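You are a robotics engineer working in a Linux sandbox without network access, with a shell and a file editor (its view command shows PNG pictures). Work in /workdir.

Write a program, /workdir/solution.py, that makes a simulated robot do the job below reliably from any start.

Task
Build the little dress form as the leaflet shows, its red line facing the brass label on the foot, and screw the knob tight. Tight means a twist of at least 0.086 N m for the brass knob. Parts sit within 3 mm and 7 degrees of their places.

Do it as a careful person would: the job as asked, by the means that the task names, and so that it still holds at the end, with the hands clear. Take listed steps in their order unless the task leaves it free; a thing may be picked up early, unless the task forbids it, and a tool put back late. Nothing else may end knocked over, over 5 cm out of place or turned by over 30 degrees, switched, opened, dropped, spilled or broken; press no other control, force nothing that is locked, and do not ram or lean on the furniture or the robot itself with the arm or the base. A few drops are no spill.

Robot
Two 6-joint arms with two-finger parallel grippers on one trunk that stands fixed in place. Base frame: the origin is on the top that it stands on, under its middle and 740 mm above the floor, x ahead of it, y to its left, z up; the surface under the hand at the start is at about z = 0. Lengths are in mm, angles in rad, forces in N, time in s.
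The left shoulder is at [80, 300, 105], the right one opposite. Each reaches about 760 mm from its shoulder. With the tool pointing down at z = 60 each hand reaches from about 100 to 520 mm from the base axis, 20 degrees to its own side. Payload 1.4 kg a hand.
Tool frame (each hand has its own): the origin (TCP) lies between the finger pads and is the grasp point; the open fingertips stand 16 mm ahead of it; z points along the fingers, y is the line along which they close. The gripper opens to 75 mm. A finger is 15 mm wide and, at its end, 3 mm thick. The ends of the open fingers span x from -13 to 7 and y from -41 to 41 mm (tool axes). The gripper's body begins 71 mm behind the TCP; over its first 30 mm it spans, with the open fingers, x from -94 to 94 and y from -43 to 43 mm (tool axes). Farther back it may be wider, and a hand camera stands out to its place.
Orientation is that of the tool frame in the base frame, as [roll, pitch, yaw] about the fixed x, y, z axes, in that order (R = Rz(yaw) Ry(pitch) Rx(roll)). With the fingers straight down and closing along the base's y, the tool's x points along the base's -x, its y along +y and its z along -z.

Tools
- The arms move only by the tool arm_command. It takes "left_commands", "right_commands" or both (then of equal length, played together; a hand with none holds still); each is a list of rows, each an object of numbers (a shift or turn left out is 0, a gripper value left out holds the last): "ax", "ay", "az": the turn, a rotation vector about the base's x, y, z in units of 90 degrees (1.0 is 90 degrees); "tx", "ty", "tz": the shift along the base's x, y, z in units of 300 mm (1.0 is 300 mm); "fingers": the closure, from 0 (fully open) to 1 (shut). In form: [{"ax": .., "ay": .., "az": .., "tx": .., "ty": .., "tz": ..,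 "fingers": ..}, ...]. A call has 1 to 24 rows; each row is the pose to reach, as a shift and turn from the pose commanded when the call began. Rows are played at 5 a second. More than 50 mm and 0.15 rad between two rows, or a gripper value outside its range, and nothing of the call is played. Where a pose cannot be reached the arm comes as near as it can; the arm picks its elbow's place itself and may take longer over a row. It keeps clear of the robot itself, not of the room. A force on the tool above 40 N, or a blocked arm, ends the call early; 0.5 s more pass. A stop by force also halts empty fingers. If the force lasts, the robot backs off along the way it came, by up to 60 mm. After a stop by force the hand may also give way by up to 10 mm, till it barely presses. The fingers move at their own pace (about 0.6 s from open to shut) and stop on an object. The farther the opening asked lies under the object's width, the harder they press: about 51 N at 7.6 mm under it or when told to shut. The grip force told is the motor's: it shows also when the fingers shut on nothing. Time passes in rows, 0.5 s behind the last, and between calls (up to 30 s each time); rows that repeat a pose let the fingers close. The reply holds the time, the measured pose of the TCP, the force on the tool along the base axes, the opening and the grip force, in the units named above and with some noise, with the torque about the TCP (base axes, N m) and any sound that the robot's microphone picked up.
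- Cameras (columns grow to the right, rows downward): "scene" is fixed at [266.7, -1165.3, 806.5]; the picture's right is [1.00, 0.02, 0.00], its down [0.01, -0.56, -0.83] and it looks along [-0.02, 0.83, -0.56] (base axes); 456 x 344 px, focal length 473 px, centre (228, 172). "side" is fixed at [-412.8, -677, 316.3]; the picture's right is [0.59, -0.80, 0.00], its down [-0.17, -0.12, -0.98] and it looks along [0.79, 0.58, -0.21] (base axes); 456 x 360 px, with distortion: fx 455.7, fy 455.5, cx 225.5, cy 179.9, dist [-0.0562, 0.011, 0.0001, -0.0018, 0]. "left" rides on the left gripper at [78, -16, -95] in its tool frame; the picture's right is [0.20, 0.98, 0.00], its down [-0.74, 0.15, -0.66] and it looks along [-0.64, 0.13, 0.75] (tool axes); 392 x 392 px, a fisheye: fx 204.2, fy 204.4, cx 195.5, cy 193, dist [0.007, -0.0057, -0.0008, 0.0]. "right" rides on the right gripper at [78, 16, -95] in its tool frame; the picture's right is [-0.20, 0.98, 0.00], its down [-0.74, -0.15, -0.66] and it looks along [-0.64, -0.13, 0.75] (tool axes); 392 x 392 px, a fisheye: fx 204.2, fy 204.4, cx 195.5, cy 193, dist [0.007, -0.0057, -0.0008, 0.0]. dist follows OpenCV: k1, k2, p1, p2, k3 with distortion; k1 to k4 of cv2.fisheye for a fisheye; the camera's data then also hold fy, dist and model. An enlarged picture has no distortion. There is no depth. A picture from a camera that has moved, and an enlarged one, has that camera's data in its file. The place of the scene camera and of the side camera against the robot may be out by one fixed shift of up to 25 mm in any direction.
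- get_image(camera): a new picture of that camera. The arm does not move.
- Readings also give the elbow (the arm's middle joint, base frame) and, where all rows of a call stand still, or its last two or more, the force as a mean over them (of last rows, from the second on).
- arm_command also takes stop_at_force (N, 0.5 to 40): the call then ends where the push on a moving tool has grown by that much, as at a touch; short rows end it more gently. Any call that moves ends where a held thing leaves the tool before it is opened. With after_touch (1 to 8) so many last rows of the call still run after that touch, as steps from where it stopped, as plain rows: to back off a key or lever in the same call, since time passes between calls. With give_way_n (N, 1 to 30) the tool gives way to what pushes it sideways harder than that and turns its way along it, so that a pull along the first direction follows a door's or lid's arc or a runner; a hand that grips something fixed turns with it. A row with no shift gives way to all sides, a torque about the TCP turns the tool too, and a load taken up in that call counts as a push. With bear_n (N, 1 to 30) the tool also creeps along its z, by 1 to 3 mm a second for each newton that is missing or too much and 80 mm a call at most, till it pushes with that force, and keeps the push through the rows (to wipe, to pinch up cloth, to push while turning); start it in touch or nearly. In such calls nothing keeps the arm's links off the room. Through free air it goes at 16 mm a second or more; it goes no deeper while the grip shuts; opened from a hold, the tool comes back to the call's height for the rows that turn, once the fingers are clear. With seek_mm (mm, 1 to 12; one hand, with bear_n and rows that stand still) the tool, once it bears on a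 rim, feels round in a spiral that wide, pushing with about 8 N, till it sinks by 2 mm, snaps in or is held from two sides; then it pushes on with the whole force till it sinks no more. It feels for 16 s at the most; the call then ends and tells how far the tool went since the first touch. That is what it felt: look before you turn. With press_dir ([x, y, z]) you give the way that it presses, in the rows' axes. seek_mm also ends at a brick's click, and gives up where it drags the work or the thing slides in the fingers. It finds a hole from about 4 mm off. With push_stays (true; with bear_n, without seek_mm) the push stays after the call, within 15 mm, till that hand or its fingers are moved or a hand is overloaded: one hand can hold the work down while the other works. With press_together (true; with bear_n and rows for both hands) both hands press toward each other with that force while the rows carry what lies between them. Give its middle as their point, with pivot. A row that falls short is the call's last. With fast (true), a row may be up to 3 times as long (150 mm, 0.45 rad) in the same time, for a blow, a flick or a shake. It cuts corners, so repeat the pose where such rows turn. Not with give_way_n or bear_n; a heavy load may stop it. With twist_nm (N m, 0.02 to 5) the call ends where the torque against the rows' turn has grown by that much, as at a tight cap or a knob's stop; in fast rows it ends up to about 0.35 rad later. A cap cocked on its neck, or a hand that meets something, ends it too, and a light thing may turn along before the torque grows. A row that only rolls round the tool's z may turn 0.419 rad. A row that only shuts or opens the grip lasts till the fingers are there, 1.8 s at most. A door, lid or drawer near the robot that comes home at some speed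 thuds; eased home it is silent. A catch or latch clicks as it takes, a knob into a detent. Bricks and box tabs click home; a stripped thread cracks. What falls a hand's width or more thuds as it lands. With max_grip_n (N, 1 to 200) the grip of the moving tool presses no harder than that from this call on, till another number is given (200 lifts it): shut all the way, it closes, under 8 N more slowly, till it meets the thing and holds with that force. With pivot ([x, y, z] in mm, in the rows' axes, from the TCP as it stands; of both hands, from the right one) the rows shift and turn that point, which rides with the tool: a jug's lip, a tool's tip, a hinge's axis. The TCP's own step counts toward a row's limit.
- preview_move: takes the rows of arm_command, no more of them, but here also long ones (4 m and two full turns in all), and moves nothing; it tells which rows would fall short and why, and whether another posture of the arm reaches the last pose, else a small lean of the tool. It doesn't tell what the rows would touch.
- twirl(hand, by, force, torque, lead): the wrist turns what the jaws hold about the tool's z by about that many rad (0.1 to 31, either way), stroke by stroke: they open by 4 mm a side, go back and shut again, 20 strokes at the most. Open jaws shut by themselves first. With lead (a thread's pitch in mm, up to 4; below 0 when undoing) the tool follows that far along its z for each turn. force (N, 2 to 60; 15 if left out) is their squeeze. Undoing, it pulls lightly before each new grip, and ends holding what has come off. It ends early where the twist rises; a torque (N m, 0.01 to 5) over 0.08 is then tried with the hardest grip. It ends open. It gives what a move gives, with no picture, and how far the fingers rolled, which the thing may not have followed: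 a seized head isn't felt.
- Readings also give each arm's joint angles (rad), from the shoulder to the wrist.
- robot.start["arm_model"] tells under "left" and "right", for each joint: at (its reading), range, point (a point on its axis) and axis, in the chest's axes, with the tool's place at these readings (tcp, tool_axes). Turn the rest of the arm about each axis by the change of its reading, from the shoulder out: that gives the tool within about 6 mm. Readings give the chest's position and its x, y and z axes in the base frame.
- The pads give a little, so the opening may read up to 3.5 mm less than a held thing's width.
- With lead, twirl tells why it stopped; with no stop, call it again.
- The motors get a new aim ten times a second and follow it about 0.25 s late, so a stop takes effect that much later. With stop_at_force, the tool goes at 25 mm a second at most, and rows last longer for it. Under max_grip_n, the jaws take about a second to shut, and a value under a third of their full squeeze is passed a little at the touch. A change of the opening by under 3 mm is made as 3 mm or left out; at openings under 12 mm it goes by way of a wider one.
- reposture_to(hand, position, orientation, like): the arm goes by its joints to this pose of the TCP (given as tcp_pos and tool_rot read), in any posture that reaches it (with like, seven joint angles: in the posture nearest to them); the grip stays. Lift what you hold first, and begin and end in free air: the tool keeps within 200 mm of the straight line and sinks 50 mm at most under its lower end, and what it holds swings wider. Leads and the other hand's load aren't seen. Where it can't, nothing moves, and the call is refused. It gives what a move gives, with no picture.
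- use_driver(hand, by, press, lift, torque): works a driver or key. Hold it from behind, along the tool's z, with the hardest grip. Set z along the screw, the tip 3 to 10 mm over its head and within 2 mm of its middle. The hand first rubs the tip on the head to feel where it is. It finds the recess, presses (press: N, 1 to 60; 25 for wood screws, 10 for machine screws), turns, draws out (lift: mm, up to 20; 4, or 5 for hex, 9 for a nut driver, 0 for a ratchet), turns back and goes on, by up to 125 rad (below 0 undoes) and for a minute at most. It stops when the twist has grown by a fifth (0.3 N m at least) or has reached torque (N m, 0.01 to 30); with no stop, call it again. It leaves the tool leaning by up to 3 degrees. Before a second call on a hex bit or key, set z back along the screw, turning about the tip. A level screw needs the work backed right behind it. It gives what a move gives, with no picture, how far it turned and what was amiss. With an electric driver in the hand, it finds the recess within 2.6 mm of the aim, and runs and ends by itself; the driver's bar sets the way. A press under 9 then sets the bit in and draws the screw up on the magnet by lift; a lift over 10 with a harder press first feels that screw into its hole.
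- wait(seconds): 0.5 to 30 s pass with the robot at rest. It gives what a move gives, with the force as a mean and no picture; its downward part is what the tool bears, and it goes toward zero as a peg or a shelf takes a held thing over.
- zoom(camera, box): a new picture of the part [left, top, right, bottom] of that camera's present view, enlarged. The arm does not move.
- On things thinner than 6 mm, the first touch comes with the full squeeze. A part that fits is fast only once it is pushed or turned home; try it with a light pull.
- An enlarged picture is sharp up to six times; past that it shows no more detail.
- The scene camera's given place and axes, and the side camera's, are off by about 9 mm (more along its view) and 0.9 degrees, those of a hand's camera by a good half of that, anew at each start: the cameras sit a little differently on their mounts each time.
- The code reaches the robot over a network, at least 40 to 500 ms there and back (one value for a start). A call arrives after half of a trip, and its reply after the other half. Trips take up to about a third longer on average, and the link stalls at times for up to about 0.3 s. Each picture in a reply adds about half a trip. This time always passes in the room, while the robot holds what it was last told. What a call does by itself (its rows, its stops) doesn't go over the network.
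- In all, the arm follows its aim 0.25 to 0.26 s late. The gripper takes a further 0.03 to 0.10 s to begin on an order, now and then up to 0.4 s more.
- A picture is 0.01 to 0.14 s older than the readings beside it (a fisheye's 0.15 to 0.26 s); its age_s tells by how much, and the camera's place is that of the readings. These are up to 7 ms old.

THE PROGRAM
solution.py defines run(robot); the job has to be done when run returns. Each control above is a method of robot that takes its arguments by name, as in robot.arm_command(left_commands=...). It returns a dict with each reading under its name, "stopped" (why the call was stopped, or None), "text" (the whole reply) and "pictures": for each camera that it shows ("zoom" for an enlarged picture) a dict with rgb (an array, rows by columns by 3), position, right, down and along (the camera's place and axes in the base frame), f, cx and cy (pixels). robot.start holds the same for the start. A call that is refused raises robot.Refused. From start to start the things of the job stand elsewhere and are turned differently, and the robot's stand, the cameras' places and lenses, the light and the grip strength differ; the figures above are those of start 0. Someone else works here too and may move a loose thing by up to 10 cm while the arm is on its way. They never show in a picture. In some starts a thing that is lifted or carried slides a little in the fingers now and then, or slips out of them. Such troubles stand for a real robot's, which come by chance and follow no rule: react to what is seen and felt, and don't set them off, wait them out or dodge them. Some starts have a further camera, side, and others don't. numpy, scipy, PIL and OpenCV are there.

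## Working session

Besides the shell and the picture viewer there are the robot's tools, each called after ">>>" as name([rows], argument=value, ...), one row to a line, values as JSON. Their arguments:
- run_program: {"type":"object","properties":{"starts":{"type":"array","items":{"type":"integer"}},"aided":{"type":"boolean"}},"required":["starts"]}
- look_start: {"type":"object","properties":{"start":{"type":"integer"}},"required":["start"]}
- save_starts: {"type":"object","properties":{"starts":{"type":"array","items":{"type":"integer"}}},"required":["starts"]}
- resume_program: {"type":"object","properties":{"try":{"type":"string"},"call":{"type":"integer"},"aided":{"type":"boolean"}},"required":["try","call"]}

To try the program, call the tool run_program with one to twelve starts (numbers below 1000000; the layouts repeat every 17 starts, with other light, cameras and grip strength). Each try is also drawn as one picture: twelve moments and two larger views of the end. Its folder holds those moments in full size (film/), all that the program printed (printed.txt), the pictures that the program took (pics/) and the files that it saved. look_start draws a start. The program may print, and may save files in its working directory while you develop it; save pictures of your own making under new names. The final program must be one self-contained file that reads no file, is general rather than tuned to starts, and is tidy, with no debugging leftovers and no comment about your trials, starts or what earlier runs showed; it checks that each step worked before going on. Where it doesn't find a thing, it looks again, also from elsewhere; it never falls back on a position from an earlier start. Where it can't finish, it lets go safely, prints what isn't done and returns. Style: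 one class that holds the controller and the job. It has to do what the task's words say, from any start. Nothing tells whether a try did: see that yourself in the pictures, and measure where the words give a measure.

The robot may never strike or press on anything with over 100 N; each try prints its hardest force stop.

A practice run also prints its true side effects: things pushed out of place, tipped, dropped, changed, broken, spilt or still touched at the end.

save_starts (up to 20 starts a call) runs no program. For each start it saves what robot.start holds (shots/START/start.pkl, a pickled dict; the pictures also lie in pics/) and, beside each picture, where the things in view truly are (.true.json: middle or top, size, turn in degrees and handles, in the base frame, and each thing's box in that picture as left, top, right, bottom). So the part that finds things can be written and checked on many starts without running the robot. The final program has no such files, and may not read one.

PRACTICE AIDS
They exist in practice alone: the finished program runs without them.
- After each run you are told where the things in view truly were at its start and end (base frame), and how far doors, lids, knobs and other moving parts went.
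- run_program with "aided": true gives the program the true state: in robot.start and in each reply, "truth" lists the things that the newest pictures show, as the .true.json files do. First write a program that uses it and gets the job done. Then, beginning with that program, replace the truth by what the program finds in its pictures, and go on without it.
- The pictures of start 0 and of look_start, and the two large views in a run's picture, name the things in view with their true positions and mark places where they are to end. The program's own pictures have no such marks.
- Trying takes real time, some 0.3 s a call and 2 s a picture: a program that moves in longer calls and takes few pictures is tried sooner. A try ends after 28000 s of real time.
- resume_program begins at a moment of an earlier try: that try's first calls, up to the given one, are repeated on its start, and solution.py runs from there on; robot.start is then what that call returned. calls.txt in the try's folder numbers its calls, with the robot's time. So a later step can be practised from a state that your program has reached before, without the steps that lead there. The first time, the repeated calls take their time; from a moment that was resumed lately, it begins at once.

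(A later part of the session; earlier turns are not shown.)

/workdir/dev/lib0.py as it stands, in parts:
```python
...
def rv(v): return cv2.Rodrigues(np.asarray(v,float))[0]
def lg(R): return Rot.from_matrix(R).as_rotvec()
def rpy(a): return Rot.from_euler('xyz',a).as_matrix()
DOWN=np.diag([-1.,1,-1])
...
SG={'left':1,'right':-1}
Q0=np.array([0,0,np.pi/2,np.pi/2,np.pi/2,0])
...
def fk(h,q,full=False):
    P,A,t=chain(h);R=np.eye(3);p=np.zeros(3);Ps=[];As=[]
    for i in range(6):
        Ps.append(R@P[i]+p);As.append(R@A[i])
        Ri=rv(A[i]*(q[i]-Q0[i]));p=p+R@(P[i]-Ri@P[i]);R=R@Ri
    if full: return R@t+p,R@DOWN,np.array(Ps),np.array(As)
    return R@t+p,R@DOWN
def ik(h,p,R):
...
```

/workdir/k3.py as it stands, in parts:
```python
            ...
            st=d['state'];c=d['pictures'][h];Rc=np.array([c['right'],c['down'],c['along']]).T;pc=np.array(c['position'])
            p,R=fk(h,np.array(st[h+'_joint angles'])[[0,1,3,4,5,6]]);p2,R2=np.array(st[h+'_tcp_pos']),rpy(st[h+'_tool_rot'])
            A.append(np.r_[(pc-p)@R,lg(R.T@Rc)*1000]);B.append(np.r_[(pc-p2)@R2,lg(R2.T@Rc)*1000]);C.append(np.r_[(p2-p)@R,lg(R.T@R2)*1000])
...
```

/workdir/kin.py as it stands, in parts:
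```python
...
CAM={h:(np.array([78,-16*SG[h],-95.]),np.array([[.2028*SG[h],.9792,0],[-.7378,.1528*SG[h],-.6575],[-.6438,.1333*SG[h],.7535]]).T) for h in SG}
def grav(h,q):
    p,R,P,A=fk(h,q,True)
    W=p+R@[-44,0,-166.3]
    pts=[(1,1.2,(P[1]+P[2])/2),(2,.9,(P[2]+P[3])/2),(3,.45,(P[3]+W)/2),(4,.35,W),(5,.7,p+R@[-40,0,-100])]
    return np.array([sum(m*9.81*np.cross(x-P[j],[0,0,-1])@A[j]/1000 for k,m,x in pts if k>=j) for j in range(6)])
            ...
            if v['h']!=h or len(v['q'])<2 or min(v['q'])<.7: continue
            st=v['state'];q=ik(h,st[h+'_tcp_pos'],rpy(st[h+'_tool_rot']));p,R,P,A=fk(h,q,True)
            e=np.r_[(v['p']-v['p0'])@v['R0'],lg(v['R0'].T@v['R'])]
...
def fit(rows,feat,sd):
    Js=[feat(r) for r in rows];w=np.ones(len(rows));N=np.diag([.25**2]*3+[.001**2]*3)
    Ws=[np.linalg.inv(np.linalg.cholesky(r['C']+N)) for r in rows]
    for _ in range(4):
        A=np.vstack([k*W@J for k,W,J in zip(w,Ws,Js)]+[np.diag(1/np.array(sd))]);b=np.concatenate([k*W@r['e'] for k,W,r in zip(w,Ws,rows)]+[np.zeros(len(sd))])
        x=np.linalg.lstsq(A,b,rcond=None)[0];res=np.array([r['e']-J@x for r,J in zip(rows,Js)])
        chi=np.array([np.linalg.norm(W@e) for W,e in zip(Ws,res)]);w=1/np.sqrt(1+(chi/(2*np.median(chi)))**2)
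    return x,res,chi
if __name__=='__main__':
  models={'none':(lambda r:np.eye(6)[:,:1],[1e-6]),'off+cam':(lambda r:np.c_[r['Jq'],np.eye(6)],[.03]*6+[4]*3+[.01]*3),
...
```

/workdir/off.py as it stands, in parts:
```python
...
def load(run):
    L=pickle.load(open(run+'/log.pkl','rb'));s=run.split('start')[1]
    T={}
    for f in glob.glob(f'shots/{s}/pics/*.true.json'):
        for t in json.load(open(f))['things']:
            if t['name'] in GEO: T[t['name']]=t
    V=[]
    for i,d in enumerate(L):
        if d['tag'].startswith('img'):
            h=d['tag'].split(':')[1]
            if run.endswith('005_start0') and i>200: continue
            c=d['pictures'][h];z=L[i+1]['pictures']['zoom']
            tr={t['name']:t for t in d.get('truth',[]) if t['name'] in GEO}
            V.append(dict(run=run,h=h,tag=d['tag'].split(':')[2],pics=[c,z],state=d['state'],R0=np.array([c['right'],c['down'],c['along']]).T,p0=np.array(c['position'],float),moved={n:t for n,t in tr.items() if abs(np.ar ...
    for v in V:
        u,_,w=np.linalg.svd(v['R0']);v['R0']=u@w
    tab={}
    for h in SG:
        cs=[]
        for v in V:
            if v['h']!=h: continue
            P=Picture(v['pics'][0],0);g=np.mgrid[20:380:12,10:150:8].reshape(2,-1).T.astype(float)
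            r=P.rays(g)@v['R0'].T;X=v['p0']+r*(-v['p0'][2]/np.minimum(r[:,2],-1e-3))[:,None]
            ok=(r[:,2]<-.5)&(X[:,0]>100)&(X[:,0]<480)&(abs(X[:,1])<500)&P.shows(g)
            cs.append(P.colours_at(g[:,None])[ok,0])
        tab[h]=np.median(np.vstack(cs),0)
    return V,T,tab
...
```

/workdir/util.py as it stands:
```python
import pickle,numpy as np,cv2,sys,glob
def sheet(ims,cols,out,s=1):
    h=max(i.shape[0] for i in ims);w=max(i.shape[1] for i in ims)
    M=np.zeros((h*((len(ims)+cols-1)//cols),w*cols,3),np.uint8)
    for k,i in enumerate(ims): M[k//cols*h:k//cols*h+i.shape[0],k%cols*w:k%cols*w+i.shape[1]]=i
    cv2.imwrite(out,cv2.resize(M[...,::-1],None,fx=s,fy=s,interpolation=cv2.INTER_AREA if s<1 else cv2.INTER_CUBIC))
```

```bash
cd /workdir && cat > kin4.py <<'E'
exec(open('off.py').read())
src=open('kin.py').read();exec(src[src.index('def grav'):src.index("R_=[]")])
D=pickle.load(open('D.pkl','rb'))
R_=[]
for d in D:
    L=pickle.load(open(d['run']+'/log.pkl','rb'))
    for h in SG:
        rows=[]
        for v in d['V']:
            if v['h']!=h or len(v['q'])<2 or min(v['q'])<.7: continue
            st=v['state'];qj=np.array(st[h+'_joint angles'])[[0,1,3,4,5,6]];qt=ik(h,st[h+'_tcp_pos'],rpy(st[h+'_tool_rot']))
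            C=np.linalg.inv(v['H']+np.diag([1e-2]*3+[1e2]*3));qc=ik(h,*v['cmd'])
            rows.append(dict(qj=qj,qt=qt,tp=np.array(st[h+'_tcp_pos']),tR=rpy(st[h+'_tool_rot']),qc=qc if qc is not None else qj,C=C,R0=v['R0'],p0=v['p0'],R=v['R'],p=v['p'],tau=grav(h,qj)))
        R_.append((d['run'],h,rows))
pickle.dump(R_,open('kin4.pkl','wb'))
E
python3 kin4.py; cat > kin5.py <<'E'
exec(open('off.py').read())
src=open('kin.py').read();exec(src[src.index('def fit'):src.index("if __name__")])
R_=pickle.load(open('kin4.pkl','rb'))
MOUNT={}
for h in SG:
    A=np.array([np.r_[(r['p0']-p)@R,lg(R.T@r['R0'])] for _,hh,rows in R_ if hh==h for r in rows for p,R in [fk(h,r['qj'])]]);m=np.median(A,0);MOUNT[h]=(m[:3],rv(m[3:]));print(h,np.round(m,4).tolist())
np.set_printoptions(linewidth=250,precision=2)
def prep(h,r,src):
    q=r['qj'];mp,mR=MOUNT[h]
    p,R,P,A=fk(h,q,True);pj,Rj=p+R@mp,R@mR
    pt,Rt=r['tp']+r['tR']@mp,r['tR']@mR
    d=src[1]*np.r_[(pt-pj)@Rj,lg(Rj.T@Rt)]+src[2]*np.r_[(r['p0']-pj)@Rj,lg(Rj.T@r['R0'])]
    x=r.get('x',np.zeros(18))
    # exact pose under the present estimate of the large terms
    p2,R2,P,A=fk(h,q+x[:6],True);Rb=rv(x[15:18]);B=P[0]
    pc,Rc=p2+R2@mp,R2@mR;pc,Rc=pc+Rc@x[6:9],Rc@rv(x[9:12]);pc,Rc=Rb@(pc-B)+B+x[12:15],Rb@Rc
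    P=(P-B)@Rb.T+B+x[12:15];A=A@Rb.T
    Jq=np.array([np.r_[np.cross(A[j],pc-P[j])@Rc,A[j]@Rc] for j in range(6)]).T
    Jb=np.array([np.r_[e@Rc,0,0,0] for e in np.eye(3)]+[np.r_[np.cross(e,pc-P[0])@Rc,e@Rc] for e in np.eye(3)]).T
    r['J0']=np.c_[Jq,np.eye(6),Jb];r['Jq']=Jq;r['q']=q;r['lag']=r['qc']-q
    r['e']=np.r_[(r['p']-pc)@Rc,lg(Rc.T@r['R'])]-d+r['J0']@x
sd0=[.02,.02,.02,.05,.04,.04]+[4]*3+[.008]*3+[12,5,5]+[.005,.02,.005]
F={'sag':(lambda r:(r['Jq']*r['tau'])[:,1:],[.003,.003,.01,.02,.01]),
'sign':(lambda r:(r['Jq']*np.tanh(r['tau']/.05))[:,1:],[.003]*5),
'lag':(lambda r:r['Jq']*np.tanh(r['lag']/.004),[.003]*6),
'gain':(lambda r:r['Jq']*(r['q']-Q0),[.004]*6),
'sin1':(lambda r:np.c_[r['Jq']*np.sin(r['q']),r['Jq']*np.cos(r['q'])],[.004]*12),
'sin2':(lambda r:np.c_[r['Jq']*np.sin(2*r['q']),r['Jq']*np.cos(2*r['q'])],[.002]*12),
}
def score(names,src,show=False):
    f=lambda r:np.concatenate([r['J0']]+[F[n][0](r) for n in names],1);sd=sd0+sum([F[n][1] for n in names],[])
    res=[];X=[]
    for run,h,rows in R_:
        if len(rows)<12: continue
        for it in range(2):
            for r in rows: prep(h,r,src)
            x=fit(rows,f,sd)[0]
            for r in rows: r['x']=x[:18]
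        X.append(x*np.array([1 if s>1 else 1000 for s in sd]))
        for k in range(6):
            tr=[r for i,r in enumerate(rows) if i%6!=k];x,_,_=fit(tr,f,sd)
            res+=[r['e']-f(r)@x for r in rows[k::6]]
    res=np.array(res);print('%-28s'%'+'.join(names),src,1.48*np.median(abs(res),0)*[1,1,1,1000,1000,1000])
    if show: print(np.mean(X,0));print(np.std(X,0))
    return np.array(X)
if __name__=='__main__':
  for s in ((1,0,0),(0,1,0),(0,0,1),(.5,.5,0),(.33,.33,.33)): score(['sag','lag'],s)
  for n in ('sign','gain','sin1','sin2'): score(['sag','lag',n],(1,0,0),True)
E
python3 kin5.py
```

```text
left [78.1289, -15.962, -94.82, -0.5997, -0.4879, 1.3036]
right [77.7489, 15.9987, -94.6777, -0.5154, -0.6325, 1.6898]
sag+lag                      (1, 0, 0) [0.62 0.55 0.5  2.19 2.03 2.05]
sag+lag                      (0, 1, 0) [0.59 0.46 0.52 2.09 2.02 1.88]
sag+lag                      (0, 0, 1) [0.54 0.49 0.5  1.76 1.78 1.8 ]
sag+lag                      (0.5, 0.5, 0) [0.59 0.51 0.48 2.04 1.81 1.86]
sag+lag                      (0.33, 0.33, 0.33) [0.54 0.48 0.48 1.87 1.72 1.79]
sag+lag+sign                 (1, 0, 0) [0.61 0.53 0.5  2.24 2.17 2.16]
[ -1.28   8.7   -0.74   8.89  -5.    -4.36   0.43  -1.66  -1.67  -2.7    0.39   0.26   3.3   -1.22  -0.47  -0.25 -19.43   0.03   0.7    0.88   6.02  11.64  -0.    -2.93  -0.55   0.02  -0.04  -0.82  -0.68   0.44  -0.02   0.92   1.33  -0.01]
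[ 6.46  3.95  7.04 44.48 24.4  29.26  2.26  2.73  5.36  5.57  3.75  3.78 10.72  2.71  1.87  2.19  4.05  0.43  0.23  1.08  2.59  6.14  0.06  0.56  0.56  0.19  0.54  0.65  0.51  0.99  0.16  0.74  1.22  0.1 ]
sag+lag+gain                 (1, 0, 0) [0.61 0.51 0.51 2.44 2.26 2.03]
[ -1.5    8.46  -1.68  10.28  -5.4   -4.45   0.45  -1.7   -1.8   -1.5    0.34   0.22   3.32  -1.2   -0.79  -0.21 -19.92   0.03   0.88   0.69   6.55  10.7    0.    -3.    -0.6   -0.08  -0.    -0.74  -0.64   0.     0.18   1.71   0.4   -1.37  -0.5 ]
[ 6.5   3.69  7.06 44.86 24.38 29.29  2.26  2.69  5.4   5.31  3.88  3.89 10.88  2.67  1.92  2.17  4.03  0.44  0.27  1.    2.33  3.05  0.05  0.69  0.54  0.34  0.58  0.58  0.43  1.2   0.95  1.41  1.42  1.33  1.08]
sag+lag+sin1                 (1, 0, 0) [0.63 0.51 0.46 2.28 2.24 2.02]
[ -1.19   7.98   0.28   8.93  -5.54  -5.3    0.47  -1.61  -1.87  -1.18   0.33   0.19   3.34  -1.19  -0.93  -0.31 -19.78   0.02   0.9    0.6    5.97   9.68   0.01  -3.01  -0.55  -0.07   0.01  -0.69  -0.54  -0.21   0.03  -1.73   1.33   0.15  -1.13
  -0.41   0.11  -1.59   0.71   1.5    1.2 ]
[ 7.07  3.55  6.1  45.15 24.54 29.14  2.26  2.69  5.41  5.46  3.82  3.9  10.87  2.67  1.91  2.18  3.95  0.46  0.26  0.95  2.13  3.44  0.05  0.76  0.52  0.32  0.56  0.56  0.42  2.09  0.68  1.42  1.67  2.44  1.1   3.33  1.37  1.29  1.38  1.52  1.15]
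sag+lag+sin2                 (1, 0, 0) [0.61 0.51 0.45 2.32 2.21 2.15]
[ -1.45   7.76  -0.53  10.38  -5.43  -4.54   0.47  -1.58  -1.88  -1.38   0.27   0.14   3.38  -1.2   -1.01  -0.34 -19.54   0.02   0.9    0.57   5.65  10.47   0.01  -2.97  -0.5   -0.06  -0.01  -0.68  -0.61  -0.04  -0.01  -0.78   0.66   0.88  -0.8
  -0.2   -0.03   0.92  -0.22  -0.09   0.34]
[ 6.45  3.68  6.53 45.12 24.23 29.05  2.25  2.73  5.35  5.74  3.79  3.87 10.83  2.69  1.81  2.25  4.02  0.43  0.27  0.96  2.32  5.86  0.05  0.73  0.53  0.32  0.52  0.58  0.44  1.36  0.4   0.57  0.96  0.98  0.62  1.04  0.83  0.69  0.77  1.25  0.52]
```

```bash
cd /workdir && cat > kin6.py <<'E'
exec(open('kin5.py').read().replace("__name__=='__main__'","0"))
sd0=[.02,.03,.03,.06,.04,.04]+[4,4,6]+[.008]*3+[20,8,8]+[.005,.03,.005]
F['sag']=(lambda r:(r['Jq']*r['tau'])[:,1:4],[.003,.01,.02]);F['lag']=(lambda r:(r['Jq']*np.tanh(r['lag']/.004))[:,[0,1,4,5]],[.003]*4)
X=score(['sag','lag'],(0,0,1),True)
k=0;E=[]
for run,h,rows in R_:
    if len(rows)<12: continue
    x=X[k]/np.array([1 if s>1 else 1000 for s in sd0+[0]*7]);k+=1
    src=open('kin.py').read();exec(src[src.index('def grav'):src.index("R_=[]")])
    e=[]
    for P0 in ([397,300*SG[h],120],[350,200*SG[h],60],[300,50*SG[h],100]):
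        q=ik(h,P0,DOWN);q2=q+x[:6];q2[1:4]+=x[18:21]*grav(h,q)[1:4];p,R=fk(h,q2);B=np.array([60,300*SG[h],64]);Rb=rv(x[15:18]);e+=list(Rb@(p-B)+B+x[12:15]-P0)
    E.append(e);print(run[-7:],h[0],np.round(e,1),np.round(X[k-1][[0,1,2,3,4,5,12,13,14,15,16,17,18,19,20]],1))
print(np.mean(E,0),np.std(E,0))
E
python3 kin6.py
```

```text
left [78.1289, -15.962, -94.82, -0.5997, -0.4879, 1.3036]
right [77.7489, 15.9987, -94.6777, -0.5154, -0.6325, 1.6898]
sag+lag                      (0, 0, 1) [0.6  0.52 0.5  2.   2.19 1.78]
[ -1.48   8.83  -2.08   8.42  -4.62  -4.4    0.43  -0.77  -2.44   0.71   0.44   0.31   3.3   -1.21  -1.26  -0.47 -19.33   0.02   0.67   1.21   4.09  -2.94  -0.51  -1.28  -1.53]
[ 6.03  4.28  6.8  46.08 24.15 29.75  2.17  2.82  5.42  5.14  4.08  3.89 10.8   2.57  2.35  2.35  4.1   0.41  0.18  1.04  1.89  0.63  0.45  0.44  0.43]
_start0 l [-1.1  0.8  1.6 -0.3  5.9  1.4  3.5 12.5 -0.3] [ -1.8   5.6  10.5  68.4  -2.4  -0.4  17.5   0.4  -3.   -2.5 -17.8   0.1   0.7  -0.9   6. ]
_start0 r [-0.8  1.6  0.5 -2.   5.1  0.5 -5.7  9.1 -0.6] [-13.7   8.4   0.3 -52.1 -50.9   1.9 -12.7  -2.1   0.8  -5.  -17.6  -0.9   0.8  -0.1   1.9]
_start1 l [-0.8 -0.8  1.1 -0.2  1.7  0.9  1.6  4.9 -1.3] [ -8.7  12.  -12.2  34.3 -18.7 -15.5   8.7  -1.3  -1.9   1.7 -21.4   0.6   0.6   3.    2.8]
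_start1 r [-1.5 -0.2  0.  -1.1 -4.1 -0.5  0.9 -8.7 -2.7] [  2.3  10.4  -4.3  45.5  -2.1 -35.5  11.7   0.2  -3.8  -0.5 -21.9   0.1   0.5   2.1   2. ]
start11 l [ 0.  -0.6 -0.1 -0.1  0.5 -0.4 -0.   1.8 -2.4] [ -6.5   8.8  -5.1   6.8 -23.5 -13.2   3.8   0.6  -2.    2.5 -21.5   0.5   0.7   2.2   2.1]
start11 r [-0.3 -1.4  0.  -0.4 -0.  -0.  -1.2  2.5 -1.8] [  3.5  13.5  -2.9 -28.3  13.4 -24.9  -5.3   0.7   0.9   2.2 -21.8   0.3   0.8   1.5   3.8]
start15 l [  0.1   0.9   0.2   0.6  -4.   -0.2  -1.8 -11.7  -1.6] [  6.2   2.5   0.4 -76.2  37.8  -4.6 -17.2  -3.3   2.3   0.5 -12.7  -0.4   1.    0.4   1.8]
start15 r [  0.3  -1.7   2.2   0.7  -7.5   2.1   3.6 -15.   -0.3] [  1.9  14.9 -14.6  80.5  -9.4   0.4  20.4  -3.8  -3.    1.  -21.3   0.1   0.6   3.1   4. ]
_start2 l [ 0.2 -0.3  0.5 -0.   0.5  0.4  0.   1.6 -0.9] [ -6.4   6.3  -3.4   5.7 -22.8  37.2   3.    3.   -0.5   2.  -14.    0.4   0.5   1.4   3.7]
_start2 r [-0.5  0.4  1.7 -0.7  0.3  1.6 -2.1 -0.5  1. ] [ -5.6  -0.7  -6.4   5.1 -30.8  24.5   0.3  -3.9  -1.8  -2.1 -11.1  -0.4   0.6   0.5   5.5]
_start4 l [ 0.  -0.5  0.1 -0.8 -2.3 -0.  -2.4 -5.3 -1.2] [  2.7   6.9   5.6 -45.1   2.8  25.   -7.1   1.1   1.8  -1.3 -18.6  -0.2   0.5   1.5   1.9]
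_start4 r [-0.6 -0.4  0.8 -0.9 -2.2  0.7 -0.5 -4.7 -1.2] [ -8.7  13.9   1.4  19.1 -33.3 -25.1   6.   -1.8  -1.4  -1.  -24.5  -0.6   0.6   0.7   6. ]
_start9 l [-0.2  0.2 -0.3 -0.3 -0.1 -0.6 -0.1 -1.3 -2.5] [ -2.5   5.5  11.6 -20.9  -0.1 -20.1  -1.6  -1.5   0.2   0.6 -21.6   0.2   1.    0.1   8. ]
_start9 r [ -0.6   0.7  -0.4  -0.2  -6.3  -1.3   3.3 -14.7  -4.6] [  1.3  11.7  -7.1  90.9 -12.6  71.4  22.2  -5.3  -6.4  -5.5 -19.7  -0.    0.6   1.9   5.1]
start14 l [ 0.6  0.1  2.2  1.1 -1.   1.7  0.3 -3.3 -0.5] [  3.3  12.5  -6.3 -20.6  14.9 -10.   -3.4  -1.6   1.    0.6 -23.3  -0.2   0.7   1.4   7. ]
start14 r [-0.3 -1.1 -0.1  0.5 -1.  -0.6  1.2  0.7 -2.4] [ 10.3   4.9   1.6 -12.3  43.2 -26.8  -1.6   3.6   0.    1.3 -14.2   0.7   0.8   0.7   3.2]
_start8 l [-0.3  0.8  0.8  1.8  3.6  0.2  5.   6.8 -1.9] [ -2.9  13.   -4.2  42.4  16.  -59.2  11.2  -5.5  -4.9  -2.6 -25.6   0.1   0.3   1.    4.8]
[-0.33 -0.09  0.64 -0.13 -0.65  0.36  0.33 -1.5  -1.48] [0.51 0.86 0.83 0.87 3.52 0.92 2.56 7.68 1.21]
```

```bash
mkdir -p /workdir/src && cd /workdir && python3 - <<'E'
import pickle,numpy as np
m,w=pickle.load(open('paint.pkl','rb'))
names='table cream wood brown yellow green blue purple red black brass steel label hole felt iron'.split()
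for n,a,b in zip(names,m,w):
    L=np.linalg.inv(b);print("    '%s': (%s),"%(n,', '.join('%.2f'%x for x in a)+', '+', '.join('%.3f'%x for x in L[np.tril_indices(3)])))
s=pickle.load(open('shots/0/start.pkl','rb'));print(s.keys());print(s['arm_model']['left'])
E
cat > k4.py <<'E'
from util import *
L=pickle.load(open('runs/008_start14/log.pkl','rb'))
ims=[list(d['pictures'].values())[0]['rgb'] for d in L if d['tag'].endswith('left:fing')]
print([d['state']['left_finger_gap'] for d in L if d['tag'].endswith('left:fing')])
sheet(ims[0::2]+ims[1::2],4,'v/a.png')
E
python3 k4.py
```

```text
    'table': (0.15, 0.01, -0.00, 0.204, 0.002, 0.052, -0.000, -0.000, 0.025),
    'cream': (-0.02, 0.45, 0.05, 0.310, 0.010, 0.071, 0.003, 0.005, 0.027),
    'wood': (-0.14, 0.70, 0.05, 0.333, -0.004, 0.085, 0.007, 0.015, 0.034),
    'brown': (-0.64, 0.55, -0.04, 0.350, 0.034, 0.163, 0.005, 0.005, 0.028),
    'yellow': (0.01, 1.12, 0.31, 0.269, -0.142, 0.254, -0.068, 0.105, 0.036),
    'green': (-0.32, 0.10, 0.38, 0.269, 0.043, 0.079, -0.085, -0.067, 0.072),
    'blue': (-0.34, -0.46, -0.11, 0.255, 0.114, 0.164, 0.001, 0.004, 0.027),
    'purple': (-0.27, -0.02, -0.38, 0.265, 0.046, 0.076, 0.065, 0.061, 0.072),
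    'red': (-0.75, 1.07, -0.38, 0.313, -0.051, 0.202, 0.036, -0.097, 0.066),
    'black': (-0.69, 0.22, -0.01, 0.441, 0.025, 0.074, 0.005, 0.004, 0.028),
    'brass': (-0.55, 1.09, 0.26, 0.301, -0.060, 0.304, -0.029, 0.083, 0.051),
    'steel': (-0.32, 0.17, -0.00, 0.532, 0.000, 0.111, 0.001, 0.001, 0.027),
    'label': (-0.06, 1.18, 0.28, 0.202, -0.032, 0.119, -0.009, 0.037, 0.031),
    'hole': (-1.43, 0.84, -0.09, 0.548, -0.085, 0.187, 0.026, 0.007, 0.174),
    'felt': (-0.43, 0.59, -0.25, 0.418, -0.029, 0.194, 0.039, -0.104, 0.043),
    'iron': (-0.66, 0.14, -0.01, 0.273, 0.033, 0.101, -0.000, -0.000, 0.026),
dict_keys(['stopped', 'text', 'clock', 'left_tcp_pos', 'left_tool_rot', 'left_contact_force', 'left_wrist_torque', 'left_finger_gap', 'left_finger_force', 'left_joint angles', 'left_elbow', 'right_tcp_pos', 'right_tool_rot', 'right_contact_force', 'right_wrist_torque', 'right_finger_gap', 'right_finger_force', 'right_joint angles', 'right_elbow', 'chest position', 'chest axes', 'pictures', 'arm_model'])
{'at': [0.01047, 0.43947, 0.0, 1.35438, 1.35874, 1.56102, 0.01396], 'range': [[-2.58309, 3.01942], [-1.53589, 2.05949], [0.0, 0.0], [0.03491, 3.05433], [-1.53589, 1.53589], [0.03491, 3.10669], [-2.05949, 2.05949]], 'point': [[60.0, 300.0, -40.9], [80.0, 299.8, 0.0], [80.0, 299.8, 0.0], [192.3, 298.6, 239.0], [444.5, 295.9, 243.3], [483.2, 295.5, 168.9], [443.3, 295.6, 134.0]], 'axis': [[0.0, 0.0, -1.0], [0.0106, 0.9999, 0.0], [0.0, 0.0, 0.0], [0.0106, 0.9999, 0.0], [0.0106, 0.9999, 0.0], [0.9999, -0.0106, -0.0109], [0.011, 0.0097, 0.9999]], 'slides': [False, False, False, False, False, False, False], 'tcp': [397.8, 294.2, 3.5], 'tool_axes': [[-0.9999, -0.0035, 0.0111], [-0.0036, 0.9999, -0.0096], [-0.011, -0.0097, -0.9999]]}
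[75.0, 75.0, 52.9, 52.9, 30.0, 30.0, 10.9, 10.9]
```

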